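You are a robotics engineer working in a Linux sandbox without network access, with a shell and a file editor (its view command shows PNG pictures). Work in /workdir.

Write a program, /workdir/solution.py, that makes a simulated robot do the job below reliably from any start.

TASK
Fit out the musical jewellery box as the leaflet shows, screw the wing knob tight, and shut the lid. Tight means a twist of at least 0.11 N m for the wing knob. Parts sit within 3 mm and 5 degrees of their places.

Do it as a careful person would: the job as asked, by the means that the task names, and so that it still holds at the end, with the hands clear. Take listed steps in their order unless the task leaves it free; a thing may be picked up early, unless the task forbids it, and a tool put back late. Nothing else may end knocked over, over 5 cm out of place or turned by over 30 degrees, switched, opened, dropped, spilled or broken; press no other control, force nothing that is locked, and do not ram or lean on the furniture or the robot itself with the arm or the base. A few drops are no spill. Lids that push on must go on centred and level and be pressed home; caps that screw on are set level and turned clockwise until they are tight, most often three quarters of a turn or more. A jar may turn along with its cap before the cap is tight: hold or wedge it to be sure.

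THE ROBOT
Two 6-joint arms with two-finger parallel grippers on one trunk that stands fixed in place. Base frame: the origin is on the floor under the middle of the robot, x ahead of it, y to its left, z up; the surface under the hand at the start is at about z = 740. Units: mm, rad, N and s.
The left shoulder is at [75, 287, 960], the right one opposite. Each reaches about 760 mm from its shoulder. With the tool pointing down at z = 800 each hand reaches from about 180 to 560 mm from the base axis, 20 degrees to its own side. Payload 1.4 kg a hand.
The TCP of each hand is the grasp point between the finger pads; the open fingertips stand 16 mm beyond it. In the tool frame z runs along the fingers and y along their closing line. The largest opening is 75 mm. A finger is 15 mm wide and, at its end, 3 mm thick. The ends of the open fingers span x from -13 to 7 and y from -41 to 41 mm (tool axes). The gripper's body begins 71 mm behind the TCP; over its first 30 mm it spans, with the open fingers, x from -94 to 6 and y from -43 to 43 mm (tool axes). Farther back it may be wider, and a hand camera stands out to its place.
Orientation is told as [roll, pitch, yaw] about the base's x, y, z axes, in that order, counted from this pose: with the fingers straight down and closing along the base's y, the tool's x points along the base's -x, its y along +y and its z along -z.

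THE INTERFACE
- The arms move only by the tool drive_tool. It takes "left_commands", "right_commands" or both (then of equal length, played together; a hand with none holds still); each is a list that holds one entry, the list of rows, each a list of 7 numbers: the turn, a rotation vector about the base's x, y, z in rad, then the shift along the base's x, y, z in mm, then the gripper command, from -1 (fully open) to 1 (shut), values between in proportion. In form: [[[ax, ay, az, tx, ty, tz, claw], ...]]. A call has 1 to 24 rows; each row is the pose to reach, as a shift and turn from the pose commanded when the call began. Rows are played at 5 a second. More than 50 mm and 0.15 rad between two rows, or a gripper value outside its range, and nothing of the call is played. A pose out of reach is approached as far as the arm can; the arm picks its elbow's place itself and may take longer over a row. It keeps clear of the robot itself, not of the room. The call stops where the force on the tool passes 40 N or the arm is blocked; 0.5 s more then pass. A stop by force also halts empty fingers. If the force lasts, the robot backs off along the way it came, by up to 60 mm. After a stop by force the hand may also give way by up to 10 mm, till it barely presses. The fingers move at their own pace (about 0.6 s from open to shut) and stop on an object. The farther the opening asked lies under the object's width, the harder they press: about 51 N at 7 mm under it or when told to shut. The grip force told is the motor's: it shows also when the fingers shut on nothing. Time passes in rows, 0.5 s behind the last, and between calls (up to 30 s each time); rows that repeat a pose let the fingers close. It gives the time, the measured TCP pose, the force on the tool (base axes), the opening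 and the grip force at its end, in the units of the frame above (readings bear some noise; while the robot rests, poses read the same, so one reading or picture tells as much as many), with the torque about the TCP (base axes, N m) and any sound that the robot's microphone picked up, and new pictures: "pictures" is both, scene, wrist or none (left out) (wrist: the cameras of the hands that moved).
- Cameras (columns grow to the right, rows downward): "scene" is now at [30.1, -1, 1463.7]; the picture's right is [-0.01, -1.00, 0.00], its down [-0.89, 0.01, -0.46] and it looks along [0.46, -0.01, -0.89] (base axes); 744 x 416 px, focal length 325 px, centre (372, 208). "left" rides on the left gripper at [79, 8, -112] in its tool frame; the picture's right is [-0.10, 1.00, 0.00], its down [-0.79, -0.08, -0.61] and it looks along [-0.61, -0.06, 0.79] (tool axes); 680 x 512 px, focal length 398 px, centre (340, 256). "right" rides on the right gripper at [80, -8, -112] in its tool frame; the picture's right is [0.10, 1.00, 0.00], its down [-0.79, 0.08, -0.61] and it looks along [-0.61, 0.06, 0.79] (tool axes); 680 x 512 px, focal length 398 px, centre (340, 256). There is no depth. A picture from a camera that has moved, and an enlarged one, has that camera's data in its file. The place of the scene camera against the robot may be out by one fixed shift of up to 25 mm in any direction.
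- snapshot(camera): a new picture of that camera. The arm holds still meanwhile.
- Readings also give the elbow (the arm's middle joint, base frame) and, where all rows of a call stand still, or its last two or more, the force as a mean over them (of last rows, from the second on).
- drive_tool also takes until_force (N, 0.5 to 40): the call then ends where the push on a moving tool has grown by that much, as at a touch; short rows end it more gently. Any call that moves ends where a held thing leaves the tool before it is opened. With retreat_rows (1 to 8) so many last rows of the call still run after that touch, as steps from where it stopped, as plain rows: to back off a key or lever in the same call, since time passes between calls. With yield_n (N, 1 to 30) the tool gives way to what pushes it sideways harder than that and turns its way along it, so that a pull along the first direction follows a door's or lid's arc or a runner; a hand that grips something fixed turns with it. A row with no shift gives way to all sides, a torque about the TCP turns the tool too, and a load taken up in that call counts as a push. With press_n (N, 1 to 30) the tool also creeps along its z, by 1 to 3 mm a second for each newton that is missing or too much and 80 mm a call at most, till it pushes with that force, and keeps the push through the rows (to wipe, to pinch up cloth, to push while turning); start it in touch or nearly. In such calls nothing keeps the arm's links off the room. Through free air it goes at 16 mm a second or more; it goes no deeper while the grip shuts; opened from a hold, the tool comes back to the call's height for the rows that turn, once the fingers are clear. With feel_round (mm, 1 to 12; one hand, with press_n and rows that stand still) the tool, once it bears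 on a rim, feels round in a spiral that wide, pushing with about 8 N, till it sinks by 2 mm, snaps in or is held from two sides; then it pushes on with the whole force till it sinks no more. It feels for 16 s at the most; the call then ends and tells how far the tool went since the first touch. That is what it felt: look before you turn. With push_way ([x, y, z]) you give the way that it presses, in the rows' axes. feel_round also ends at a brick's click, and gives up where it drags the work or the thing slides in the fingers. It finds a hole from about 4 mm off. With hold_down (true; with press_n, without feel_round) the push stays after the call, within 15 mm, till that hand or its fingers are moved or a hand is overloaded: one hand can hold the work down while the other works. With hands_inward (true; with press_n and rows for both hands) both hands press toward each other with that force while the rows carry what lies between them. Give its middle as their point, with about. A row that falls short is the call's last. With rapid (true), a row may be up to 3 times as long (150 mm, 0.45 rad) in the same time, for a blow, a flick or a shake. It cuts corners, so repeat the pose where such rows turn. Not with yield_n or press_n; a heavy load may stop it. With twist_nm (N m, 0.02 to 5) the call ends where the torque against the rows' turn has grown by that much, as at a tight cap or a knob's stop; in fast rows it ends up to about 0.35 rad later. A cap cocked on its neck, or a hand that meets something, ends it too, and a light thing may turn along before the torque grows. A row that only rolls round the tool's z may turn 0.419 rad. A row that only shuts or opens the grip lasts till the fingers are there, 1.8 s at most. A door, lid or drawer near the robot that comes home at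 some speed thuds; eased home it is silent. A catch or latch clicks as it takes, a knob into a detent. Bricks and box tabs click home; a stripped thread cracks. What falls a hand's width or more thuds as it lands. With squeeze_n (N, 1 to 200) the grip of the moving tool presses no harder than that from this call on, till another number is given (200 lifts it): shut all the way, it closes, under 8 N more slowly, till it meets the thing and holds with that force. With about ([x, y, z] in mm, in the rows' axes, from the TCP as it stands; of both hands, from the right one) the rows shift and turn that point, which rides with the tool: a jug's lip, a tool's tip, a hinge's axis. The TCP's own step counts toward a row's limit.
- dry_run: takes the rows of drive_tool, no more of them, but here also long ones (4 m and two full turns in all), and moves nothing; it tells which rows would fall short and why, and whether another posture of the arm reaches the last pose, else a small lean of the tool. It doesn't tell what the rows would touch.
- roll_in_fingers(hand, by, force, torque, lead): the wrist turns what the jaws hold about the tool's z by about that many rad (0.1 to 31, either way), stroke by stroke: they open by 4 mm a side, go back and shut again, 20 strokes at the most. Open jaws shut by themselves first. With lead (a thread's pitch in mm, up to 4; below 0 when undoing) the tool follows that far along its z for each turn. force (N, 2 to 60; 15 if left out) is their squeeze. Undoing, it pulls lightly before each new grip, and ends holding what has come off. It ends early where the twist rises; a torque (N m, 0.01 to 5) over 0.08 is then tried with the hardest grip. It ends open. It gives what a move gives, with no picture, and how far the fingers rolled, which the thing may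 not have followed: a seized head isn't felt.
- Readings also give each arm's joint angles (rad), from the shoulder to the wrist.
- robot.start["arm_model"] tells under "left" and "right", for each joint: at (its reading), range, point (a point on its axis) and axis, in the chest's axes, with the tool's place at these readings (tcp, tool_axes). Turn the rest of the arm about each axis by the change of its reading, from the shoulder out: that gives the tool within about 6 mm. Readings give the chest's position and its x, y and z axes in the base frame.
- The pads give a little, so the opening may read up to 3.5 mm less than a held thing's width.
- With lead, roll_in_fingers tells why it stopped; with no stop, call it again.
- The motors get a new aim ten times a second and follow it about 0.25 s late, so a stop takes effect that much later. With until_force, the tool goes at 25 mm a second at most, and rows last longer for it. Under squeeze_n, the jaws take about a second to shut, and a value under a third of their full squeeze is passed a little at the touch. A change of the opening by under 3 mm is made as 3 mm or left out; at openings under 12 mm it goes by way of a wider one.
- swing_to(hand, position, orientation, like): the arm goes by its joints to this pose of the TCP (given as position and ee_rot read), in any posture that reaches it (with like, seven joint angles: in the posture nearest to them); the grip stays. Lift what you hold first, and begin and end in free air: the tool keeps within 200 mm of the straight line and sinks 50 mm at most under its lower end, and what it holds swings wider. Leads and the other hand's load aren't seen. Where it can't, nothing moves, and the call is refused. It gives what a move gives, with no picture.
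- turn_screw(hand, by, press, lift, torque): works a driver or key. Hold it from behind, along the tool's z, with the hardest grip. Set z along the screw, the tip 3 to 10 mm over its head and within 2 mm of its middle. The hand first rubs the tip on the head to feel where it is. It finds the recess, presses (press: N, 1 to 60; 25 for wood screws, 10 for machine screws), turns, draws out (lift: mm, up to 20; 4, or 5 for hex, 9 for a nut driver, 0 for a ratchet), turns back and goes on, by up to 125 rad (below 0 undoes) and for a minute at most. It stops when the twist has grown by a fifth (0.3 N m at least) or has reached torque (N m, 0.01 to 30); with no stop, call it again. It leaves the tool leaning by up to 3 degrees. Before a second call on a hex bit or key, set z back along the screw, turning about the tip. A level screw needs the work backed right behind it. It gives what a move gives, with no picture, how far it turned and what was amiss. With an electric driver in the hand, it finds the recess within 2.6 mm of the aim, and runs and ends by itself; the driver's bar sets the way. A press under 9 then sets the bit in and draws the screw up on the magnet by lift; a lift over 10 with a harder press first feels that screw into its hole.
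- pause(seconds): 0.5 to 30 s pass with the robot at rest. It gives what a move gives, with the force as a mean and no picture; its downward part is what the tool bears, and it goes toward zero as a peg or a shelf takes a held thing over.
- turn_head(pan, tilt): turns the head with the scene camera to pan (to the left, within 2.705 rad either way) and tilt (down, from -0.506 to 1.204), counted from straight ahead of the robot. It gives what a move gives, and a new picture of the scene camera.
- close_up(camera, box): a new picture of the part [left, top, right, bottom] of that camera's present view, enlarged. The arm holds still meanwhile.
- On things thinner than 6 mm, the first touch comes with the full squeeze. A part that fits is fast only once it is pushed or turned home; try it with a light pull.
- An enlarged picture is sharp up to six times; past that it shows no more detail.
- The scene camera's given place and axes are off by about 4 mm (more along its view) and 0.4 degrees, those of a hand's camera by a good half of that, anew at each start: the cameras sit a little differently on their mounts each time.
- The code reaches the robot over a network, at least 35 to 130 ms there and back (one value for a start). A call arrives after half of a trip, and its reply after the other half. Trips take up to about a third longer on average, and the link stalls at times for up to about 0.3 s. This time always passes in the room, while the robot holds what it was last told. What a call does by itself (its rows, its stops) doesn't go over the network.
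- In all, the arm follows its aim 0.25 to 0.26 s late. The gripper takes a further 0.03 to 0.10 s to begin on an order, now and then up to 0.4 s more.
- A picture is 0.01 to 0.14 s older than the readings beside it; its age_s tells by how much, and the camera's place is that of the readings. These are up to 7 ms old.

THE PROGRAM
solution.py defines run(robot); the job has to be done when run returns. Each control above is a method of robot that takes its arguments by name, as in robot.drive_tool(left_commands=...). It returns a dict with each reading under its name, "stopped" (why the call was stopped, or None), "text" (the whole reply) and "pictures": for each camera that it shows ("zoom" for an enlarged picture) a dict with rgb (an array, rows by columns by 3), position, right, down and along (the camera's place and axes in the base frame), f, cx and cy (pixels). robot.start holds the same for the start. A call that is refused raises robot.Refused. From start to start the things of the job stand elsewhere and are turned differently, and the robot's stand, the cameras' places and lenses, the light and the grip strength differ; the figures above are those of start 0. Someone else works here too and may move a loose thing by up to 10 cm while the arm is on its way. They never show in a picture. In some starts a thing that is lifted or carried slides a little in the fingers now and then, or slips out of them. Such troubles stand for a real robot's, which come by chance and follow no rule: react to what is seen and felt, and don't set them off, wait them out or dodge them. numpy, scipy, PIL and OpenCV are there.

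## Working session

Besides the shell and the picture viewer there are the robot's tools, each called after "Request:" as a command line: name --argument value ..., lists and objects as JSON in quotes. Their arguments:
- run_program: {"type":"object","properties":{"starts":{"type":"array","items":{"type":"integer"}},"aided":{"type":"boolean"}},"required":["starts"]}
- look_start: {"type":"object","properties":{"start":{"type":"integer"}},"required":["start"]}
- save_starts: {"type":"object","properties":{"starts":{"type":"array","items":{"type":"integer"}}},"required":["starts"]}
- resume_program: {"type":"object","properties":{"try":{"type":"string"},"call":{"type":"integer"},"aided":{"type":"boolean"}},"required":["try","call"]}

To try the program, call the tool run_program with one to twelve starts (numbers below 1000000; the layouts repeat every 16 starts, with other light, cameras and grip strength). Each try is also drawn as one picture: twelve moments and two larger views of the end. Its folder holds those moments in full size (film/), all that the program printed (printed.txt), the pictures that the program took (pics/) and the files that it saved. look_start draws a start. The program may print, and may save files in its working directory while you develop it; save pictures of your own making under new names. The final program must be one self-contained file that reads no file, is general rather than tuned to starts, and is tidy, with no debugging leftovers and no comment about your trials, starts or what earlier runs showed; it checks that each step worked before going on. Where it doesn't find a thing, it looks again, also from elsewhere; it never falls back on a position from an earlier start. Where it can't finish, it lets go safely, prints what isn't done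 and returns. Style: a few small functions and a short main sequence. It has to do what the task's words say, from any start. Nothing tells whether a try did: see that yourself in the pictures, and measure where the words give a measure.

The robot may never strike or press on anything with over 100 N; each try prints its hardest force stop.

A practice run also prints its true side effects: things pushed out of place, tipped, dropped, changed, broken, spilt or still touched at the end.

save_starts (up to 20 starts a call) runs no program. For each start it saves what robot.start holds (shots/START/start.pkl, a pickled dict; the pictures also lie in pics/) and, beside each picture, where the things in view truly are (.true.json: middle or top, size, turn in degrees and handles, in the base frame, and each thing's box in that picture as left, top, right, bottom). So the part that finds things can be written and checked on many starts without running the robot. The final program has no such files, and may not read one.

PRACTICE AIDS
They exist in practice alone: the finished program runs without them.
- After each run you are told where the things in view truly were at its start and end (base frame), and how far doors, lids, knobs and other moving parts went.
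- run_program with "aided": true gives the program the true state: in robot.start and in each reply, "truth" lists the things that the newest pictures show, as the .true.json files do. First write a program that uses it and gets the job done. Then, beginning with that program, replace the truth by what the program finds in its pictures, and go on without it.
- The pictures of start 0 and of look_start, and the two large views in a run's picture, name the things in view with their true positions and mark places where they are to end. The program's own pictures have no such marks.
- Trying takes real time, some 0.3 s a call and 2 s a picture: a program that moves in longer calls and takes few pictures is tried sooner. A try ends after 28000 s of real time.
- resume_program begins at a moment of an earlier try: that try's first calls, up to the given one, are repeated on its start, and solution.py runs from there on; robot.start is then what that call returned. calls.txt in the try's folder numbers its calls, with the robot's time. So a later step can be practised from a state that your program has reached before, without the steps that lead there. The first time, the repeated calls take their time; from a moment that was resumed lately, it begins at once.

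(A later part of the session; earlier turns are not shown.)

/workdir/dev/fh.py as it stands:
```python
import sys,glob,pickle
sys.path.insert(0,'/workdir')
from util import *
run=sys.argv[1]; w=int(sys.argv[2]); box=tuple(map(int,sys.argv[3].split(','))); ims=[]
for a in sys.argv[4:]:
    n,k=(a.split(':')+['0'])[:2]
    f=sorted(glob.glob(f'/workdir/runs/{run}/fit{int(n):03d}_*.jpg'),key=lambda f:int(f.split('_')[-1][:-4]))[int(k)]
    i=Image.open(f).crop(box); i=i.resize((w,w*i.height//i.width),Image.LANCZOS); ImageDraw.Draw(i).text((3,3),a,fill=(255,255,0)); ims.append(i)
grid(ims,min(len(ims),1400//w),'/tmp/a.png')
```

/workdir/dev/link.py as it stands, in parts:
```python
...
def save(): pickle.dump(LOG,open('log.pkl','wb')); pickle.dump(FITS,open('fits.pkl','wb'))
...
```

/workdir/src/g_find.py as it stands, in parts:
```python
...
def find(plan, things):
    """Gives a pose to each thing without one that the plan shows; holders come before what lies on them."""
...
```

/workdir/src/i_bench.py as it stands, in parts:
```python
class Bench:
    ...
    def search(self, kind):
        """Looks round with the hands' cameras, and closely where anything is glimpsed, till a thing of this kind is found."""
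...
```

```bash
cd /workdir; cat src/d_models.py src/e_arm.py; sed -n 27,47p runs/046_start77/notes.txt | cut -c1-150; python3 dev/tt.py 046_start77 73 100 "short" | cut -c1-120
```

```text
# ---------------------------------------------------------------- the gripper and the kit

TIP = 15.7
FINGER = ((TIP, -5.9, 6.2, 2.68), (-14.1, -27.6, 8.5, 6.1), (-51.3, -51.3, 8.5, 21.5), (-69, -64, 8.5, 21.6))
RAIL = block(-94, 4, -58, 58, -80, -66)
LENS = Shape([lathe([(35, -165), (55, -135), (55, -95), (35, -65)], 80, 0, 8)], 15)  # the room that the robot keeps round a camera


def fingers(gap, sections=FINGER):
    """Both fingers in the tool frame, from their sections: z, least x, greatest x and thickness."""
    rings = [[(x, gap / 2 + y, z) for x, y in ((a, 0), (b, 0), (b, thick), (a, 0.8 * thick))]
             for z, a, b, thick in sections]
    return [np.array(p + q) * (1, side, 1) for side in (1, -1) for p, q in zip(rings, rings[1:])]


@cache
def gripper(gap):
    """The fingers, and with some room to spare the rail, the wrist and the camera."""
    return Shape(fingers(gap) + [block(-96, 11, -gap / 2 - 26, gap / 2 + 26, -80, -66), block(-98, 10, -58, 58, -108, -76),
                                 lathe([(42, -108), (62, -140), (62, -240)], -44, 0, 10),
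                                 block(0, 108, -25, 25, -142, -106)], step=8)


HINGE = move(0, 67.45, 34)
BOX = Shape([block(-105, 105, -60, 60, 0, 6)]
            + [block(-112, 112, 60 * s, 67 * s, 0, 34) for s in BOTH]
            + [block(105 * s, 112 * s, -60, 60, 0, 34) for s in BOTH]
            + [block(a, b, 57 * s, 60 * s, 6, 31) for s in BOTH for a, b in ((-102, -38.2), (-31.8, 31.8), (38.2, 102))]
            + [block(102 * s, 105 * s, 3.2 * t, 60 * t, 6, 31) for s in BOTH for t in BOTH]
            + [lathe([(2.3, 6), (2.3, 13.3), (1.5, 17.3)], 21 * s, 37.5, 12) for s in BOTH]
            + [lathe([(1.8, 71.3 * s - 10), (1.8, 71.3 * s + 10)], 35, 67, 12)[:, ::-1] for s in BOTH], step=3)
LID = Shape([block(-112, 112, a, b, 0, 33) for a, b in ((-134.45, -127.55), (-7.3, -0.45))]
            + [block(105 * s, 112 * s, -127.55, -7.3, 0, 33) for s in BOTH]
            + [block(-105, 105, a, b, 29.6, 33) for a, b in ((-127.55, -117.6), (-17.5, -7.3))]
            + [block(95.2 * s, 105 * s, -117.6, -17.5, 29.6, 33) for s in BOTH], step=4)


def lid_at(angle):
    return HINGE @ turn('x', -angle)


@cache
def with_lid(angle):
    return joined((BOX, move()), (LID, lid_at(angle)))


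OPEN_BOX = with_lid(np.pi)
CONTENTS = Shape([block(-104, 104, -59, 59, 0, 37.5), block(-14, 14, 24, 51, 37.5, 60)], 10)
LONG_DIVIDER = Shape([plank([(-102.8, 0), (102.8, 0), (104.6, 1.8), (104.6, 12.5), (-104.6, 12.5), (-104.6, 1.8)]),
                      plank([(31.9, 12.5), (31.9, 23.5), (30.7, 26), (-30.7, 26), (-31.9, 23.5), (-31.9, 12.5)])]
                     + [plank([(38.1, 12.5), (104.6, 12.5), (104.6, 26), (39.3, 26), (38.1, 23.5)]) * (s, 1, 1)
                        for s in BOTH], step=1.5)
SHORT_DIVIDER = Shape([plank([(-59.5, 13.3), (59.5, 13.3), (59.5, 26), (-59.5, 26)])]
                      + [plank([(3, 0), (57.7, 0), (59.5, 1.8), (59.5, 13.3), (3, 13.3)]) * (s, 1, 1) for s in BOTH],
                      step=1.5)
RACK = Shape([block(-45, 45, -62.5, 62.5, 0, 8)]
             + [block(-45, 45, y + 3.1 * s, y + 9.1 * s, 8, 15) for y in (-45, 0, 45) for s in BOTH], step=3)
MOVEMENT = Shape([slab(56, 44, 2, [(0, 0), (0, 4)], 2), lathe([(13, 4), (13, 22), (12, 23)], 0, 8),
                  lathe([(2.55, 23), (2.55, 34), (1.7, 35)], 0, 8, 12),
                  lathe([(5.55, -16.7), (5.55, 16.7)], 11.7, -14.4, 16)[:, ::-1]]
                 + [disc(3, 21 * s, 8, 4) for s in BOTH]
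                 + [block(18.9 * s, 23.1 * s, -20, -9, 4, 22.9) for s in BOTH], step=1.5)
COVER = Shape([slab(62, 52.4, 2.2, [(0, 0), (0, 4.8)], 2), disc(3.4, 0, 8, 4.8)], step=1.5)
KNOB = Shape([lathe([(6, 0), (6, 12), (5, 13)]), disc(2.85, 0, 0, -0.05, 12), block(-8.5, 8.5, -2, 2, 13.1, 22)]
             + [lathe([(7.5, -2.03), (7.5, 2.03)], 8.5 * s, 18.5)[:, [0, 2, 1]] for s in BOTH], step=1)
ROLL = Shape([slab(20.7, 53, 2, [(0, 0), (0, 17.6)], 2), slab(20.7, 53.3, 9.5, [(0, 17.6)] + rounding(6, 31.5, 1), 3)],
             step=1.5, crease=170)
PILLOW = Shape([slab(62, 49, 8.8, rounding(6.1, 0, -1) + rounding(5.8, 34, 1), 3)], step=2)
PAD = Shape([slab(62, 51.8, 1, [(0, 0), (0, 29.2)], 2)]
            + [disc(1.95, 14.2 * i, 13.2 * j, 29.6, 8) for i in (-1.5, -0.5, 0.5, 1.5) for j in (-1, 0, 1)], step=2)
REST = Shape([slab(130, 60, 1.5, [(0, 0), (0, 5)], 1)], step=3)
LEAFLET = Shape([np.array([(x, y + k, z) for x in (-210, 210) for y, z in ((0, 0), (130, 265)) for k in (0, 4)], float)],
                step=5)
STAND = Shape([block(-200, 167, -430, 430, 805, 875)] + [lathe([(65, 875), (65, 1020)], 60, 300 * s, 12) for s in BOTH],
              step=15)


# ---------------------------------------------------------------- the arms

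SIDE = {'left': -1, 'right': 1}
LOW = np.array([-2.58, -1.53, 0.42, -1.535, 0.035, -2.059])
HIGH = np.array([3.01, 2.05, 3.05, 1.535, 3.106, 2.059])
STRETCHED = np.cos(LOW[2] - np.arctan2(60, 245))  # the cosine of the elbow's least bend
SLACK = np.array([0.0065, 0.018, 0.019, 0.015, 0.013, 0.014])  # rad by which friction holds a joint back
JOLT = np.array([0.003, 0.038, 0.022, 0.022, 0.016, 0.016])  # rad that a short jerk needs to stir a joint
YIELD = np.array([0.12, 0.6, 0.55, 0.55, 0.35, 0.45])  # the share of the rest of the jerk that the joint then moves
STIFFNESS = np.array([80e3, 80e3, 80e3, 10e3, 10e3, 10e3])  # N mm to the rad
WRIST_TO_TCP = move(44, 0, 166.25)


def links(side, q):
    """The frames of the elbow, the forearm's end, the wrist and the tool."""
    s = SIDE[side]
    elbow = move(60, -300 * s, 960) @ turn('z', s * q[0]) @ move(20) @ turn('y', q[1]) @ move(z=264) @ turn('y', q[2])
    forearm = elbow @ move(-60, 0, 245)
    wrist = forearm @ turn('y', q[3]) @ move(z=74) @ turn('x', s * (q[4] - np.pi / 2)) @ turn('z', s * q[5])
    return elbow, forearm, wrist, wrist @ WRIST_TO_TCP


def forward(side, q):
    return links(side, q)[-1]


def wrist_angles(side, swing, T):
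    """The pitch of the whole arm and the last two joint angles that give the tool the orientation of T."""
    s, B = SIDE[side], turn('z', -swing) @ T
    return (np.arctan2(B[0, 2], B[2, 2]) % (2 * np.pi), np.pi / 2 - s * np.arcsin(np.clip(B[1, 2], -1, 1)),
            s * np.arctan2(B[1, 0], B[1, 1]))


def joints(side, T):
    """The joint angles for a tool pose; out of reach, the elbow comes out below its range."""
    s, forearm = SIDE[side], np.hypot(60, 245)
    wrist = (T @ inv(WRIST_TO_TCP))[:3, 3] - (60, -300 * s, 960)
    swing = np.arctan2(wrist[1], wrist[0])
    pitch, lean, roll = wrist_angles(side, swing, T)
    out, up = np.hypot(*wrist[:2]) - 20 - 74 * np.sin(pitch), wrist[2] - 74 * np.cos(pitch)
    c = (out ** 2 + up ** 2 - 264 ** 2 - forearm ** 2) / (2 * 264 * forearm)
    bend = np.arccos(np.clip(c, -1, STRETCHED))
    shoulder = np.arctan2(out, up) - np.arctan2(forearm * np.sin(bend), 264 + forearm * np.cos(bend))
    elbow = bend + np.arctan2(60, 245)
    return np.array([s * swing, shoulder, elbow - 3 * max(c - STRETCHED, 0), pitch - shoulder - elbow, lean, roll])


def leeway(q):
    """How far the joints are from their limits; a stretched arm and a wrist that is bent square count as at theirs."""
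    return float(min((q - LOW).min(), (HIGH - q).min(), (q[2] - 0.55) / 2, (1.45 - abs(q[4] - np.pi / 2)) / 2))


def levers(side, q, point=move()):
    """For each joint, the shift and turn that it gives a point of the tool."""
    return np.array([between(forward(side, q) @ point, forward(side, q + d) @ point) for d in 1e-5 * np.eye(6)]) / 1e-5


def strain(side, q, force):
    """By how much the joints have to be aimed past q for the tool to push with this force."""
    return levers(side, q)[:, :3] @ force / STIFFNESS
59 103s way short divider 1.05 [('right', 0, 5.1, 25.1, 0), ('right', 0, 5.1, 21.1, 0)]
63 113s sight rack 0.61 [-0.9 -1.3 0.3 0.1 -0.2 -0.1]
65 115s sight short divider 0.65 [-0.1 0.4 0.6 -0.0 0.1 0.1]
69 119s seize 3.90 5.10
72 123s held 0.58 [0.8 0.0 0.2 0.1 0.2 0.1]
72 123s way short divider 0.81 [('right', False, 5.1, 0, 0), ('right', 0, 5.1, 21.1, 0)]
75 128s held 0.80 [0.9 -0.1 0.1 0.4 0.4 0.1]
75 128s sight box 0.73 [-0.4 -1.8 -3.0 -0.2 0.5 -0.3]
78 132s held 0.82 [0.7 -0.1 0.1 0.4 0.1 0.1]
78 132s sight box 0.72 [-0.2 0.5 -0.1 0.0 -0.0 0.0]
87 144s peck [5.7 2.9 9.2 0.8 -1.8 -0.1] [-0.3 -0.0 -3.5 -0.2 0.6 -0.0] 8.60
92 150s peck [5.8 2.4 8.8 0.7 -1.7 0.1] [-1.1 -0.5 -3.5 -0.5 0.8 0.0] 8.80
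93 152s down 0 [0.3 1.0 8.8 -0.1 0.2 0.0]
94 154s down 3 [0.9 -0.5 8.6 -0.1 0.2 -0.1]
96 155s held 0.79 [1.9 0.3 0.2 0.5 -2.7 -0.8]
96 155s sight box 0.70 [0.0 0.7 -0.1 -0.0 -0.1 0.2]
96 155s release [-0.7 0.1 9.6 -0.0 -2.5 0.7]
101 162s sight box 0.71 [-0.4 -0.8 0.8 -0.1 0.2 -0.1]
101 162s inspect short divider 0.77 [0.7 0.5 1.7 1.5 0.4 0.3]
101 162s proud 2.15
102 162s TRUTH short divider [35.   2.4 33. ] -1 {'tilt': 14, 'foot_top_z': [746.0, 800.0]}
73 drive r [271.1, -177.9, 844.8] 3.9 [2.3, 1.4, -0.8] divid [-211, 4, 21] 99 0; divid [36, -4, 89] 90 0;
74 drive r [269.9, -178.0, 824.8] 3.9 [0.2, 0.2, 3.0] divid [-211, 4, 21] 99 0; divid [36, -5, 70] 90 0;
76 drive r [271.3, -178.2, 813.9] 3.9 [0.2, 1.1, 1.4] divid [-211, 4, 21] 99 0; divid [36, -3, 59] 90 1;
77 drive r [273.4, -177.5, 808.8] 3.9 [-0.7, 0.9, 0.8] divid [-211, 4, 21] 99 0; divid [36, -1, 54] 89 0;
79 drive r [274.5, -176.4, 808.1] 3.9 [-1.4, -0.7, -1.0] divid [-211, 4, 21] 99 0; divid [35, 1, 53] 89 1;
80 drive r [277.3, -175.3, 808.6] 3.9 [0.0, -0.6, -0.7] divid [-211, 4, 21] 99 0; divid [34, 4, 54] 89 1;
82 drive r [279.7, -174.1, 808.1] 3.9 [1.0, 0.0, -0.2] divid [-211, 4, 21] 99 0; divid [33, 6, 53] 89 2;
85 drive r [277.7, -175.1, 807.8] 3.9 [-1.0, 0.3, -0.1] divid [-211, 4, 21] 99 0; divid [34, 4, 53] 89 1;
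87 drive r [273.5, -177.2, 795.3] 4.0 [-3.6, -0.9, 8.6] divid [-211, 4, 21] 99 0; divid [35, 1, 43] 89 4;
88 drive r [281.4, -173.6, 807.4] 3.9 [1.3, 0.6, -1.0] divid [-211, 4, 21] 99 0; divid [32, 8, 54] 89 7;
89 drive r [279.8, -174.8, 806.8] 3.9 [0.2, 0.3, 1.0] divid [-211, 4, 21] 99 0; divid [33, 6, 54] 90 7;
92 drive r [273.9, -177.6, 795.3] 3.9 [-4.3, -0.7, 8.8] divid [-211, 4, 21] 99 0; divid [36, 1, 43] 90 4;
93 drive r [273.9, -176.2, 781.9] 4.0 [-0.8, -0.6, 13.9] divid [-211, 4, 21] 99 0; divid [36, 2, 33] 89 14;
```

```bash
cd /workdir; python3 - <<'E'
import glob,re
for f in sorted(glob.glob('runs/04[256]*/notes.txt')):
    step=None; out=[]
    for l in open(f):
        w=l.split()
        if w[2]=='STEP':
            step=' '.join(w[3:]); out=[]
        if step and 'divider' in step:
            if w[2]=='way': way=l[l.find('[('):].strip()
            if w[2]=='peck': out.append('%5.1f'%float(l.split('] [')[1].split()[2]))
            if w[2]=='down': out.append('d%s'%l.split('[')[1].split()[2])
            if w[2]=='release': out.append('rel'+l[l.find('['):].strip())
            if w[2]=='TRUTH' and 'divider' in l: print(f[5:16],w[3][:1],*out,'|',l[l.find('['):l.find(']')+1],re.search(r"'tilt': (\d+)",l)[1]); out=[]
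E
```

```text
042_start36 l   1.1  -6.0 d2.8 d-0.5 rel[-0.6 0.2 0.4 0.2 -0.1 -0.1] | [-0.1 -1.  19. ] 0
042_start36 s  -1.5  -1.4  -2.1  -1.4  -3.9 d2.0 rel[-0.1 0.1 1.4 -0.1 -0.0 -0.1] | [35.1 -0.1 19. ] 0
042_start36 s  -3.1  -2.9  -5.9 d2.2 rel[-0.7 -0.3 3.1 -0.2 1.0 -0.2] | [-35.1   0.1  19. ] 0
042_start38 l   0.2   1.2  -3.8 d2.6 d0.2 rel[-0.8 -0.4 0.4 0.0 -0.0 -0.3] | [ 1.  -0.1 19. ] 0
042_start38 s  -8.7 d1.2 rel[0.4 0.6 1.2 -1.1 -0.4 -0.1] | [35.1 -0.7 19. ] 0
042_start43 l  -1.6  -8.2 d0.4 rel[0.4 0.2 1.0 -0.6 -0.3 -0.2] | [-0.  0. 19.] 0
042_start43 s  -3.8 d-0.3 rel[-1.1 0.5 1.8 -0.1 0.3 -0.1] | [34.3 -1.4 19. ] 0
042_start43 s   0.6   0.6  -2.4  -2.4  -2.4  -2.3  -2.7  -2.6  -2.2  -7.4 d4.0 d-3.1 rel[-1.9 0.3 -1.2 -0.0 1.3 -0.4] | [-36.1  -0.8  19. ] 0
042_start47 l   1.0  -6.0 d1.9 rel[-0.1 1.5 1.6 -0.5 -0.3 0.2] | [ 0.  0. 19.] 0
042_start47 s   1.1   0.4  -7.9 d-0.1 rel[-1.3 -0.2 0.1 0.0 -0.9 0.1] | [35.  -0.4 19. ] 0
042_start47 s  -2.0  -5.5 d1.5 rel[-0.8 0.0 1.9 -0.2 0.1 -0.1] | [-35.   -0.6  19. ] 0
045_start52 l   0.1  -4.9 d0.8 rel[-0.5 -0.0 0.8 -0.0 0.2 0.0] | [-0.1 -1.  19. ] 0
045_start52 s  -2.0  -2.0  -3.9 d1.4 rel[-0.0 0.4 2.4 -0.1 -0.1 -0.0] | [35.1 -0.1 19. ] 0
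045_start52 s   0.1  -2.3  -5.8 d1.3 rel[-0.4 -0.5 1.1 -0.2 0.9 -0.3] | [-35.1   0.1  19. ] 0
045_start54 l   1.3   1.9   0.1   1.6  -0.2   1.2   0.9  -1.4  -1.4  -1.2   0.7   2.3  -4.8 d3.3 d1.2 rel[-1.9 -0.6 1.2 0.0 0.3 -0.2] | [ 0.  0. 19.] 0
045_start54 s  -8.7 d1.1 rel[0.6 -0.4 1.4 0.3 -0.5 -0.1] | [35.2  0.3 19. ] 0
045_start54 s  -2.5  -5.7 d4.2 d-0.6 rel[-0.6 -1.3 0.6 0.3 0.3 -0.1] | [-34.2  -0.4  19. ] 0
045_start59 l  -5.8 d0.4 rel[-0.3 1.6 0.4 -0.1 -0.0 -0.2] | [-0.9 -1.1 19. ] 0
045_start59 s   0.5   0.0  -0.2  -0.6  -0.8   0.1  -0.5  -1.4  -1.0  -1.2  -1.5  -2.0  -4.9 d0.7 rel[-2.8 -0.4 2.5 0.4 0.5 -0.4] | [35.2 -0.3 19. ] 0
045_start59 s  -1.4  -0.3  -2.2  -2.6  -3.7 d2.2 rel[-1.1 0.1 3.8 -0.0 0.9 -0.0] | [-35.1  -0.7  19. ] 0
045_start63 l  -6.7 d1.9 rel[-0.2 1.9 1.8 0.1 -0.1 0.3] | [ 0.  0. 19.] 0
045_start63 s  -7.1 d0.2 rel[-0.2 0.1 0.1 0.0 1.2 0.2] | [35.   0.6 19. ] 0
045_start63 s   0.7   0.3  -3.6 d0.3 rel[-2.3 0.4 0.9 -0.2 1.6 -0.4] | [-36.   -0.6  19. ] 0
046_start64 l  -8.3 d2.1 rel[-0.1 -0.3 1.5 -0.7 -0.1 -0.1] | [ 0.  0. 19.] 0
046_start64 s   1.1  -1.4  -8.7 d1.2 rel[0.6 0.3 1.0 -0.6 -0.4 0.6] | [35. -1. 19.] 0
046_start64 s   1.9  -5.9 d2.3 rel[-0.0 -0.5 1.3 0.0 0.0 -0.2] | [-34.   0.  19.] 0
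046_start65 l  -9.7 d0.1 rel[-0.7 0.1 -0.1 0.0 0.1 0.1] | [ 1. -1. 19.] 0
046_start65 s  -9.8 d-0.1 rel[-0.9 0.4 -0.2 0.2 -0.9 0.2] | [35.  -0.2 19. ] 0
046_start65 s  -3.7 d10.7 d10.4 rel[-1.8 1.1 10.9 0.4 -2.7 1.1] | [-36.    1.3  33. ] 14
046_start67 l -11.7 d-1.0 rel[-0.8 1.3 -0.7 0.1 0.2 0.1] | [-0.1 -1.  19. ] 0
046_start67 s  -6.1 d3.7 d3.5 rel[-0.8 -0.1 3.1 0.1 0.2 0.4] | [36.1  0.1 26. ] 4
046_start67 s -10.6 d-0.1 rel[-0.2 -0.3 -0.4 -0.2 1.0 0.1] | [-34.1  -0.2  19. ] 0
046_start69 l  -7.3 d11.6 d11.3 rel[-0.6 1.9 11.6 -2.9 -0.5 -0.1] | [ 0.  0. 32.] 7
046_start69 l | [ 0.5  3.  32. ] 8
046_start69 s   5.2   5.3   5.3   3.6   3.0   4.6   2.4   3.2   3.3   4.9   3.2   3.0   0.5   3.0   5.2   3.3   2.6 -10.7 d0.8 rel[-1.3 -0.4 1.6 0.2 0.7 0.0] | [35.7  0.8 19. ] 0
046_start69 s  -2.9  -3.3  -3.2 -10.1 d9.8 d9.5 rel[-2.6 -0.5 9.5 -0.2 0.2 0.3] | [-34.7  -1.   19. ] 0
046_start72 l   0.7  -9.4 d1.0 rel[0.0 0.6 2.2 -0.0 0.2 0.1] | [ 1.3  0.6 19. ] 0
046_start72 s  -8.7 d1.4 rel[-0.5 -0.7 1.3 -0.3 0.3 0.0] | [36.1 -0.4 19. ] 0
046_start72 s  -9.4 d-0.5 rel[0.1 0.7 -0.3 -0.0 0.0 -0.2] | [-35.1   0.   19. ] 0
046_start77 l -10.5 d0.0 rel[-0.1 -1.2 0.6 -0.4 0.5 -0.2] | [ 0.  0. 19.] 0
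046_start77 s  -3.5  -3.5 d8.8 d8.6 rel[-0.7 0.1 9.6 -0.0 -2.5 0.7] | [35.   2.4 33. ] 14
046_start77 s  -4.7 d8.3 d7.8 rel[-2.1 0.8 9.3 0.3 -1.4 1.4] | [-36.    1.6  33. ] 14
```

```bash
cd /workdir; echo 69; awk '/STEP fit the movement/,0' runs/046_start69/notes.txt | cut -c1-190 | grep -v "peck\|CHECK\|TRUTH lid\|stroke\|start\|SPY yaw\|inspect wing\|sight box\|learn" | head -110
```

```text
69
305 418s STEP fit the movement
305 418s way movement 1.12 [('right', 0, 26, 46, 0), ('right', 0, 26, 42, 0)]
309 429s sight movement 0.61 [-8.5 2.3 -0.2 -0.5 0.5 -0.1]
311 431s sight movement 0.64 [-1.9 -1.0 0.2 -0.1 -0.0 0.1]
315 436s seize 24.90 26
318 439s held 0.62 [1.4 0.2 -0.3 0.0 0.4 0.5]
318 439s way movement 0.90 [('right', False, 26, 0, 0), ('right', 0, 26, 42, 0)]
321 446s held 0.63 [1.5 0.1 -0.3 0.1 0.5 0.5]
324 451s held 0.60 [1.8 0.1 -0.9 -0.1 0.9 0.6]
333 464s down 0 [-0.7 0.0 0.4 -0.1 0.5 0.0]
335 465s held 0.56 [1.1 0.0 -0.9 -0.1 -1.1 0.7]
335 465s release [-0.1 -0.4 0.0 0.4 -1.4 -0.2]
340 473s inspect movement 0.56 [-1.0 -0.4 1.2 0.8 0.1 0.5]
340 473s proud 1.65
341 473s TRUTH music movement [ 0.9 28.3 23. ] 0 {'tilt': 0, 'foot_top_z': [746.0, 781.0]}
341 473s STEP fit the cover
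341 473s way cover 4.45 [('right', 30, 62, 75, 0), ('right', 30, 62, 75, 3)]
345 482s sight cover 0.76 [-10.4 8.0 3.6 0.4 -0.1 -0.5]
347 484s sight cover 0.70 [-3.2 0.9 0.2 0.0 -0.0 0.3]
349 486s TROUBLE a move was cut short: row 1 (row 1: the arm would meet the robot's body; short by 9.0 mm and 0.0 rad)
352 490s way cover 4.46 [('right', 30, 62, 75, 0), ('right', 30, 62, 75, 3)]
356 494s sight cover 0.75 [0.3 0.1 -0.2 -0.0 0.1 0.1]
358 496s sight cover 0.71 [0.2 -0.2 0.2 0.1 0.0 -0.0]
360 499s TROUBLE a move was cut short: row 1 (row 1: the arm would meet the robot's body; short by 3.0 mm and 0.0 rad)
365 505s way cover 4.46 [('right', 30, 62, 75, 0), ('right', 30, 62, 75, 3)]
369 509s sight cover 0.76 [0.5 0.0 -0.4 0.0 0.0 -0.3]
371 511s sight cover 0.72 [-0.5 -0.1 0.4 0.1 -0.0 0.2]
376 517s seize 61.40 62
379 521s held 0.86 [-0.7 0.1 0.2 0.4 -0.1 0.3]
379 521s way cover 3.36 [('right', False, 62, 0, 0), ('right', 30, 62, 75, 3)]
382 527s held 0.76 [-0.6 -0.1 0.2 0.1 -1.1 0.3]
385 533s held 0.76 [0.2 0.2 -0.9 -0.3 -0.3 0.0]
395 546s down 0 [-1.0 -1.1 3.3 -0.2 0.5 -0.1]
397 547s held 0.73 [-0.3 0.0 -0.5 -0.5 -0.6 -0.1]
397 547s release [-0.3 -0.7 2.9 -0.3 0.2 0.0]
402 555s inspect cover 0.88 [-0.5 -1.5 0.6 -0.0 -0.9 0.2]
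402 555s proud 1.07
403 555s TRUTH movement cover [ 2.1 29.1 31. ] 1 {'tilt': 0, 'foot_top_z': [769.0, 774.0]}
403 555s STEP screw on the wing knob
403 555s way wing knob 10.08 [('left', 10, 12, 32, 0), ('right', 0, 4, 20, 0)]
409 582s sight wing knob 0.56 [4.4 0.2 -4.7 -0.1 -0.1 0.1]
411 584s sight wing knob 0.55 [-0.1 -0.9 -0.2 0.2 0.1 0.1]
415 589s seize 11.00 12
418 593s held 0.57 [0.3 -0.0 0.2 0.1 0.9 -0.2]
418 593s way wing knob 9.76 [('left', False, 12, 0, 0), ('right', 0, 4, 20, 0)]
421 610s held 0.60 [0.3 -0.1 0.2 0.1 1.3 -0.0]
425 618s pass 0.38 [-13.5 10.5 -3.1 -1.0 -2.1 1.8]
427 621s pass 0.38 [0.2 -0.0 0.3 -0.1 -0.2 0.2]
436 631s seize 10.80 4
436 631s TROUBLE the fingers missed the wing knob
441 635s held 0.58 [0.4 -0.1 0.2 0.1 1.2 -0.2]
441 635s way wing knob 9.75 [('left', False, 12, 0, 0), ('right', 0, 4, 20, 0)]
444 654s held 0.59 [0.4 -0.1 0.1 0.0 1.3 -0.0]
448 662s pass 0.38 [-11.8 10.9 -1.8 -0.9 -2.5 1.8]
450 664s pass 0.38 [0.5 -0.2 -0.2 -0.1 -0.2 0.1]
457 672s seize 10.80 4
457 672s TROUBLE the fingers missed the wing knob
462 676s held 0.60 [0.4 -0.1 0.3 0.1 1.2 -0.2]
462 676s way wing knob 9.75 [('left', False, 12, 0, 0), ('right', 0, 4, 20, 0)]
465 694s held 0.61 [0.5 -0.1 -0.0 0.1 0.8 -0.0]
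469 702s pass 0.39 [-11.6 13.0 -4.6 -0.6 -2.3 1.6]
471 704s pass 0.38 [-0.1 -0.5 0.3 -0.1 -0.2 0.2]
478 712s seize 10.80 4
478 712s TROUBLE the fingers missed the wing knob
483 716s held 0.57 [0.5 -0.0 0.0 0.1 0.6 -0.2]
502 742s survey []
511 786s way wing knob 10.04 [('left', 8, 12, 32, 0), ('right', 0, 4, 20, 0)]
517 810s sight wing knob 0.57 [4.2 0.2 -4.4 -0.1 -0.3 -0.8]
519 812s sight wing knob 0.52 [0.4 -0.3 0.2 -0.0 -0.0 -0.0]
526 820s seize 11.00 12
529 824s held 0.61 [-0.6 -0.1 -0.2 -0.0 0.6 -0.1]
529 824s way wing knob 9.76 [('left', False, 12, 0, 0), ('right', 0, 4, 20, 0)]
531 836s held 0.58 [-0.7 -0.2 -0.1 0.1 0.8 -0.1]
535 844s pass 0.35 [-3.4 3.0 2.5 -0.5 0.7 -0.4]
537 847s pass 0.33 [0.2 0.1 -0.3 0.1 -0.1 -0.2]
543 854s seize 3.30 4
547 863s held 0.70 [-1.5 0.0 -0.1 0.0 0.5 0.1]
547 863s way wing knob 1.27 [('right', False, 4, 0, 0), ('right', 1, 4, 20, 0)]
551 873s held 0.61 [-1.3 -0.1 -0.9 0.0 0.5 0.2]
554 879s held 0.56 [-1.2 -0.1 -0.6 0.1 0.7 0.2]
569 898s SPY in [(' knob', [1.5, 37.3], 100.0, [779.0, 806.0])]
572 906s held 0.62 [-0.4 -0.1 -0.1 -0.0 0.1 0.0]
572 906s thread 180 [-0.0 -0.6 -0.6 0.5 1.3 -179.6] [2.9, 0.7, 3.0]
573 906s SPY turned [(' knob', [0.5, 37.5], -79.0, [778.0, 804.0])]
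578 914s proud 0.85
579 914s TRUTH wing knob [ 0.5 37.5 51. ] 1 {'tilt': 0, 'foot_top_z': [778.0, 804.0]}
587 936s mend [-1.0 1.0 -0.0 -0.3 0.3 0.1] [1.0 0.7 -0.4 -0.1 0.7 -0.0]
814 1259s tight 13 0.28 [np.float64(0.06133216135554535), np.float64(0.050471351444166486), np.float64(0.060928497408585976), np.float64(0.020640513477713177), np.float64(0.03156355515424987
824 1274s tight 10 0.29 [np.float64(0.049281704395131784), np.float64(0.0628513924545522), np.float64(0.012303841116792464), np.float64(0.07141040935517054), np.float64(0.08982635305247413),
830 1284s STEP fit the ring roll
830 1284s way ring roll 4.06 [('right', 0, 53, 73, 0), ('right', 0, 53, 69, 10)]
834 1298s sight ring roll 0.14 [18.3 38.5 0.4 0.0 0.1 -0.1]
834 1298s TROUBLE the ring roll is not where it was
847 1306s survey []
862 1343s way ring roll 4.07 [('right', 0, 53, 73, 0), ('right', 0, 53, 69, 10)]
866 1360s sight ring roll 0.87 [-1.2 0.9 0.1 0.5 -0.2 -0.0]
868 1362s sight ring roll 0.84 [-0.0 0.3 0.9 0.0 -0.0 0.3]
873 1368s seize 43.10 53
876 1372s held 0.77 [0.2 0.2 -1.1 -0.1 -0.8 0.2]
876 1372s way ring roll 4.48 [('right', False, 53, 0, 0), ('right', 1, 53, 69, 11)]
879 1386s held 0.52 [0.2 -0.1 -0.3 -0.0 -0.3 0.0]
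882 1391s held 0.58 [0.3 -0.3 -0.4 -0.1 -0.4 0.0]
892 1404s down 0 [-1.4 0.1 10.3 -0.0 0.0 -0.1]
894 1405s held 0.55 [0.5 -0.3 -0.9 0.0 0.5 -0.1]
894 1405s release [-0.8 -1.0 10.8 -0.9 -0.3 -0.1]
899 1412s inspect ring roll 0.58 [-0.6 0.2 1.0 0.3 -0.1 -0.0]
899 1412s proud 1.09
900 1412s TRUTH ring roll [-91.4 -30.1  23. ] 0 {'tilt': 0, 'foot_top_z': [746.0, 779.0]}
900 1412s STEP fit the ring roll
900 1412s way ring roll 6.93 [('right', 20, 20.7, 40.7, 0), ('right', 20, 20.7, 36.7, 0)]
```

```bash
cd /workdir; echo 72; awk '/STEP screw/,0' runs/046_start72/notes.txt | cut -c1-190 | grep -v "peck\|CHECK\|TRUTH lid\|stroke\|start\|SPY yaw\|inspect wing\|sight box\|learn\|scan\|survey" | head -60; echo 67;  awk '/STEP fit the cover/,0' runs/046_start67/notes.txt | cut -c1-190 | grep -v "peck\|CHECK\|TRUTH lid\|learn"; python3 dev/tt.py 046_start67 205 340 cover | cut -c1-150
```

```text
72
229 375s STEP screw on the wing knob
304 621s TROUBLE no wing knob is to be seen
401 902s TROUBLE no wing knob is to be seen
500 1189s TROUBLE no wing knob is to be seen
594 1468s way wing knob inf None
594 1468s way wing knob inf None
594 1468s way wing knob inf None
594 1468s TROUBLE no hand can move the wing knob
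663 1651s way wing knob inf None
663 1651s way wing knob inf None
663 1651s way wing knob 11.14 [('left', 0, 12, 36, 0), ('right', 5, 4, 20, 0)]
667 1687s sight wing knob 0.47 [-8.1 -5.9 -0.2 0.4 0.1 15.0]
669 1690s sight wing knob 0.54 [-0.3 -1.3 -0.9 0.0 0.1 0.4]
672 1693s TROUBLE a move was cut short: row 1 (row 1: the arm would meet the robot's body; short by 10.0 mm and 0.052 rad)
674 1696s STOPPED stopped in row 5 (left hand): the arm was blocked (arm near the robot's body); the commanded pose is now the measured one
682 1704s way wing knob inf None
682 1704s way wing knob inf None
682 1704s way wing knob 11.15 [('left', 0, 12, 36, 0), ('right', 5, 4, 20, 0)]
686 1726s sight wing knob 0.46 [0.1 0.4 -0.3 -0.2 0.1 0.0]
688 1728s sight wing knob 0.57 [-0.4 -0.6 0.4 0.0 0.0 -0.2]
692 1733s seize 10.50 12
695 1737s held 0.55 [1.2 0.0 0.5 -0.0 -0.4 -0.1]
695 1737s way wing knob 9.82 [('left', False, 12, 0, 0), ('right', 0, 4, 20, 0)]
697 1755s slid 0.49 0.50 [0.8 -0.0 1.1 0.0 -0.6 0.1]
697 1755s held 0.49 [1.2 0.0 0.6 0.0 -0.3 0.1]
701 1763s pass 0.30 [-4.3 -3.8 -0.7 -1.0 1.6 1.8]
701 1763s TROUBLE the wing knob is not to be seen in the left hand
706 1767s slid 0.48 0.48 [1.0 -0.0 0.8 0.0 -0.8 0.2]
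706 1767s held 0.48 [1.2 -0.0 0.5 0.0 -0.4 0.1]
67
206 342s STEP fit the cover
206 342s way cover 3.77 [('left', 0, 62, 75, 0), ('left', 0, 62, 75, 0)]
212 363s sight cover 0.75 [1.1 -0.1 -3.2 -0.0 0.5 0.2]
214 365s sight cover 0.83 [0.3 0.4 -0.6 0.1 -0.1 -0.0]
221 373s seize 61.40 62
224 377s held 0.80 [0.9 -0.1 -1.2 -0.4 0.2 0.4]
224 377s way cover inf None
224 377s way cover inf None
224 377s way cover inf None
224 377s TROUBLE no hand can move the cover
227 394s held 0.79 [0.8 -0.1 -1.1 -0.3 0.2 0.4]
227 394s way cover inf None
227 394s way cover inf None
227 394s way cover inf None
227 394s TROUBLE no hand can move the cover
230 411s held 0.80 [0.8 -0.1 -1.0 -0.3 0.2 0.4]
230 411s way cover inf None
230 411s way cover inf None
230 411s way cover inf None
230 411s TROUBLE no hand can move the cover
233 428s held 0.79 [0.8 -0.1 -1.0 -0.3 0.2 0.4]
233 431s STOPPED stopped in row 6 (left hand): the held thing left the tool; the commanded pose is now the measured one
234 431s TROUBLE a move was cut short: stopped in row 6 (left hand): the held thing left the tool; the commanded pose is now the measured one
238 433s slid 0.02 0.05 [-4.3 -0.1 -3.4 -0.3 -0.1 0.5]
238 433s held 0.02 [-1.3 -0.0 -0.2 -0.0 0.4 0.1]
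257 456s survey []
266 491s way cover inf None
266 491s way cover inf None
266 491s way cover 3.76 [('right', 20, 62, 75, 0), ('right', 20, 62, 75, 3)]
270 508s sight cover 0.50 [-0.6 -0.1 11.7 0.6 -0.5 -1.1]
272 510s sight cover 0.45 [-0.6 -2.1 -1.7 0.1 -0.2 -0.3]
287 533s seize 0.00 62
287 533s TROUBLE the fingers missed the cover
302 545s survey []
311 581s way cover inf None
311 581s way cover inf None
311 581s way cover 6.25 [('right', 20, 62, 75, 0), ('right', 20, 62, 75, 3)]
315 606s sight cover 0.55 [-2.1 1.3 8.6 0.9 -1.1 1.5]
317 608s sight cover 0.52 [-1.7 1.1 -0.7 0.0 -0.2 1.5]
332 632s seize 0.00 62
332 632s TROUBLE the fingers missed the cover
205 snaps r None None None cover [-338, 84, 16] 88 0;
220 drive l [416.8, 149.9, 767.5] 61.4 [-1.5, 1.7, 0.0] cover [-338, 82, 17] 88 0;
222 drive l [412.9, 151.0, 771.7] 61.4 [-0.1, 0.5, -1.9] cover [-339, 79, 20] 88 1;
223 drive l [415.4, 151.4, 831.0] 61.4 [0.1, 0.0, -3.4] cover [-339, 80, 79] 88 1;
225 snaps r None None None cover [-338, 82, 82] 88 0;
226 drive l [413.5, 150.8, 850.4] 61.4 [-0.4, -0.5, -3.1] cover [-339, 79, 99] 88 1;
228 snaps r None None None cover [-338, 81, 101] 88 1;
229 drive l [412.6, 150.8, 854.3] 61.4 [-0.6, 0.6, -1.9] cover [-339, 79, 103] 89 2;
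231 snaps r None None None cover [-338, 80, 105] 89 1;
234 drive l [387.3, 128.5, 848.4] 41.8 [-1.0, 0.9, 1.0] cover [-312, 27, 6] -90 173;
276 drive r [360.2, 97.8, 763.2] 74.7 [-3.6, -3.5, -0.2] cover [-312, 29, 7] -85 172;
277 drive r [358.8, 98.6, 763.4] 74.7 [-2.2, -3.1, 0.1] cover [-315, 23, 6] -88 173;
279 drive r [352.2, 107.3, 766.6] 74.7 [-2.6, -1.8, 0.5] cover [-317, 19, 6] -86 174;
280 drive r [348.8, 114.1, 770.5] 74.7 [-4.5, -2.9, 1.1] cover [-319, 18, 6] -87 174;
320 drive r [347.0, 111.1, 769.8] 75.1 [-3.2, -6.3, -0.4] cover [-321, 14, 6] -88 174;
321 drive r [344.6, 119.9, 777.3] 75.1 [-5.7, -5.8, 0.5] cover [-323, 11, 2] -86 180;
```

```bash
cd /workdir; python3 dev/fh.py 046_start69 460 110,60,570,400 425 427 537; cp /tmp/a.png /tmp/a1.png; python3 dev/fh.py 046_start64 460 110,60,570,400 333 335 376:1; cp /tmp/a.png /tmp/a2.png;  python3 dev/fh.py 046_start72 460 110,60,570,400 701; python3 - <<'E'
from PIL import Image
a,b,c=[Image.open(f'/tmp/{n}.png') for n in('a1','a2','a')]
o=Image.new('RGB',(a.width,a.height*3)); o.paste(a,(0,0)); o.paste(b,(0,a.height)); o.paste(c,(0,2*a.height)); o.save('/tmp/a.png')
E
cat src/c_fit.py
```

```text
# ---------------------------------------------------------------- fitting shapes to pictures

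class View:
    """A picture and the pose of its camera."""

    def __init__(self, picture):
        self.rgb, self.f = picture['rgb'], picture['f']
        self.centre = np.array([picture['cx'], picture['cy']]) - 0.5
        self.size = np.array(self.rgb.shape[1::-1])
        self.pose = move(*picture['position'])
        self.pose[:3, :3] = Rotation.from_matrix(np.c_[picture['right'], picture['down'], picture['along']]).as_matrix()
        self.tone = cv2.GaussianBlur(np.log(self.rgb.astype(np.float32) + 20), (0, 0), 0.7)
        self.blockers, self.mask = [], np.ones(self.rgb.shape[:2], bool)

    @property
    def eye(self):
        return self.pose[:3, 3]

    def project(self, points):
        p = apply(inv(self.pose), points)
        return self.centre + self.f * p[..., :2] / np.maximum(p[..., 2:], 1)

    def on_level(self, pixels, z):
        rays = np.c_[(np.reshape(pixels, (-1, 2)) - self.centre) / self.f, np.ones(np.size(pixels) // 2)]
        rays = rays @ self.pose[:3, :3].T
        return self.eye + rays * (z - self.eye[2]) / rays[:, 2:]

    def shows(self, points, border=4):
        uv = self.project(points)
        seen = ((uv > border) & (uv < self.size - 1 - border)).all(1) & ((points - self.eye) @ self.pose[:3, 2] > 20)
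        seen[seen] = self.mask[tuple(uv[seen].astype(int).T[::-1])]
        for shape, T, margin in self.blockers:
            seen[seen] = ~shape.hides(apply(inv(T), self.eye), apply(inv(T), points[seen]), margin)
        return seen

    def silhouette(self, shape, T):
        covered = np.zeros(self.mask.shape, np.uint8)
        for solid in shape.solids:
            cv2.fillConvexPoly(covered, cv2.convexHull(self.project(apply(T, solid)).astype(np.int32)), 1)
        return covered > 0

    def sample(self, uv):
        uv = uv.astype(np.float32)
        return cv2.remap(self.tone, uv[..., 0], uv[..., 1], cv2.INTER_LINEAR, borderMode=cv2.BORDER_REPLICATE)


def contrast(step):
    """How much two neighbouring tones differ; a change of hue counts more than one of brightness."""
    grey = step.mean(-1, keepdims=True)
    return np.sqrt(grey[..., 0] ** 2 + 3 * ((step - grey) ** 2).sum(-1))


def outline(view, shape, T):
    """The edge points of a posed shape that the view shows: numbers, places, pixels and outward unit normals."""
    index = shape.edges(apply(inv(T), view.eye))
    index = index[view.shows(apply(T, shape.points[index]))]
    points = apply(T, shape.points[index])
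    uv = view.project(points)
    tangent, outward = (view.project(points + 0.1 * way[index] @ T[:3, :3].T) - uv for way in (shape.along, shape.n1 + shape.n2))
    normal = tangent[:, ::-1] * (1, -1) / (np.linalg.norm(tangent, axis=1, keepdims=True) + 1e-9)
    return index, points, uv, np.copysign(1, (normal * outward).sum(1, keepdims=True)) * normal


def rarity(normal):
    """Weights, of mean one, that give the few edges in an odd direction their say."""
    sector = np.round(np.arctan2(normal[:, 1], normal[:, 0]) * 8 / np.pi).astype(int) % 8
    counts = np.bincount(sector, minlength=8)
    weight = (counts + np.roll(counts, 1) + np.roll(counts, -1) + 0.03 * len(normal))[sector] ** -0.7
    return sector, weight / weight.mean()


def edge_profiles(view, uv, normal, reach):
    """Edge strength, from 0 to 1, at whole pixels along each normal."""
    offsets = np.arange(-reach - 2, reach + 3)
    line = uv[:, None] + offsets[:, None] * normal[:, None]
    side = (normal[:, ::-1] * (1, -1))[:, None]
    tones = [view.sample(line + k * side) for k in (-1.5, 0, 1.5)]
    mean = sum(tones) / 3
    across = contrast(mean[:, 2:] - mean[:, :-2]) / 2
    along = contrast(tones[2] - tones[0])[:, 1:-1] / 3
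    strength = np.maximum(across - 0.8 * along - 0.006, 0)
    return strength / (strength + 0.03), across


def match_edges(view, uv, normal, reach):
    """For each point, the offset along its normal to the likeliest edge, and how sure that edge is."""
    strength, across = edge_profiles(view, uv, normal, reach)
    peak = (across[:, 1:-1] >= across[:, 2:]) & (across[:, 1:-1] > across[:, :-2])
    offsets = np.arange(-reach, reach + 1)
    merit = peak * strength[:, 1:-1] * np.exp(-0.5 * (offsets / (0.7 * reach)) ** 2)
    best, rows = merit.argmax(1), np.arange(len(uv))
    a, b, c = (across[rows, best + k] for k in range(3))
    fine = np.clip(0.5 * (a - c) / (a - 2 * b + c - 1e-9), -0.5, 0.5)
    return offsets[best] + fine, (peak * strength[:, 1:-1])[rows, best]


def refine(views, shape, T, spread, reaches=(10, 6, 4, 3, 2), prior=None):
    """Draws a posed shape onto the edges in the views.

    spread is the prior's doubt in mm and rad and, where a seventh is given, the pixels by which blur may swell the outline.
    Gives the pose, the share of its outline that is borne out, and the pose's information matrix."""
    prior = T if prior is None else prior
    belief = np.diag(1 / np.r_[spread, 1e-4][:7] ** 2)
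    support, information = 0.0, belief
    for reach in reaches:
        rows, offsets, sure = [], [], []
        for view in views:
            _, points, uv, normal = outline(view, shape, T)
            if len(uv):
                offset, weight = match_edges(view, uv, normal, reach)
                local = apply(inv(view.pose), points)
                slope = np.c_[normal, -(normal * local[:, :2]).sum(1) / local[:, 2]] * view.f / local[:, 2:]
                slope = slope @ view.pose[:3, :3].T
                rows.append(np.c_[slope, np.cross(points - T[:3, 3], slope), np.ones(len(uv))])
                offsets.append(offset)
                sure.append(weight * rarity(normal)[1])
        if sum(map(len, rows)) < 10:
            return T, 0.0, belief[:6, :6]
        rows, offsets, sure = np.vstack(rows), np.concatenate(offsets), np.concatenate(sure)
        d, back = np.zeros(7), np.r_[between(T, prior), 0]
        for scale in reach * np.array([0.7, 0.45, 0.3, 0.22]):
            weight = sure / (1 + ((offsets - rows @ d) / scale) ** 2) ** 2 / max(1.0, 2 * scale) ** 2
            information = belief + rows.T @ (rows * weight[:, None])
            d = np.linalg.solve(information, rows.T @ (weight * offsets) + belief @ back)
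        support = float(np.mean(sure * np.exp(-0.5 * (offsets - rows @ d) ** 2)))
        T = nudge(T, d[:6])
    return T, support, information[:6, :6]


def slide_onto(view, shape, T, reach, turns=(0.0,), grain=1.2, keep=3):
    """The best few poses among those that are T slid across the view and turned about the vertical."""
    poses = [nudge(T, np.array([0, 0, 0, 0, 0, angle])) for angle in turns]
    drawn = [(M, *outline(view, shape, M)[1:]) for M in poses]
    drawn = [item for item in drawn if len(item[1]) > 10]
    if not drawn:
        return []
    scale = view.f / np.mean([apply(inv(view.pose), points)[:, 2].mean() for _, points, _, _ in drawn])
    cell = max(1.0, grain * scale)
    n = int(np.ceil(reach * scale / cell))
    spanned = np.vstack([uv for _, _, uv, _ in drawn])
    corner = spanned.min(0) - (n + 2) * cell
    grid = corner + cell * np.moveaxis(np.indices((np.ptp(spanned, axis=0) / cell).astype(int) + 2 * n + 6), 0, -1)
    grid = grid.transpose(1, 0, 2).astype(np.float32)
    tone = cv2.remap(cv2.GaussianBlur(view.tone, (0, 0), 0.45 * cell), grid, None, cv2.INTER_LINEAR)
    seen = ndimage.minimum_filter(cv2.remap(view.mask.astype(np.uint8), grid, None, cv2.INTER_NEAREST), 5) > 0
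    gy, gx = np.gradient(tone, axis=(0, 1))
    slopes = np.array([contrast(gx * np.cos(a) + gy * np.sin(a)) for a in np.arange(8) * np.pi / 8])
    maps = np.maximum(slopes - np.roll(slopes, 4, 0) - 0.006, 0)
    maps = np.where(seen, maps / (maps + 0.04), 0.2).astype(np.float32)
    windows = np.lib.stride_tricks.sliding_window_view(maps, (2 * n + 1, 2 * n + 1), (1, 2))
    found = []
    for M, _, uv, normal in drawn:
        thin = 1 + len(uv) // 300
        col, row = (np.round((uv[::thin] - corner) / cell).astype(int) - n).T
        sector, weight = rarity(normal[::thin])
        score = np.average(windows[sector, row, col], axis=0, weights=weight)
        for r, c in np.argwhere((score == ndimage.maximum_filter(score, 5)) & (score > 0.75 * score.max())):
            found.append((score[r, c], move(*view.pose[:3, :2] @ (c - n, r - n) * cell / scale) @ M))
    return [M for _, M in sorted(found, key=lambda item: -item[0])[:keep]]


def locate(view, shape, T, spread, reach, variants=((0,) * 6,)):
    """The best fit of a shape within reach mm of T, or of T nudged by one of the variants, and its support."""
    def best(guesses):
        rough = sorted((refine([view], shape, M, spread, (9, 6, 4), T) for M in guesses), key=lambda fit: -fit[1])
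        return max((refine([view], shape, M, spread, (4, 3, 2, 2), T) for M, _, _ in rough[:3]), key=lambda fit: fit[1])

    grain = max(0.8, shape.radius / 60)
    starts = [nudge(T, np.array(d)) for d in variants]
    fit = best([T] + [M for start in starts for M in slide_onto(view, shape, start, reach, grain=grain, keep=2)])
    for _ in range(3):
        rival = best(neighbours(view, shape, fit[0], fit[2])) if fit[1] else fit
        if rival[1] < fit[1] + 0.01:
            break
        fit = rival
    return fit[:2]


def neighbours(view, shape, T, information):
    """Poses that put the outline some pixels away, since a fit may have caught on an edge next to the right one."""
    _, points, uv, normal = outline(view, shape, T)
    units = np.array([1, 1, 1, *[1 / shape.radius] * 3])
    for way in np.linalg.eigh(information * units * units[:, None])[1].T * units:
        moved = view.project(apply(nudge(T, way) @ inv(T), points)) - uv
        size = min(1 / (np.sqrt(np.mean((moved * normal).sum(1) ** 2)) + 1e-6), 0.012 * shape.radius + 0.2)
        yield from (nudge(T, pixels * size * way) for pixels in (-12, -5, 5, 12))
```

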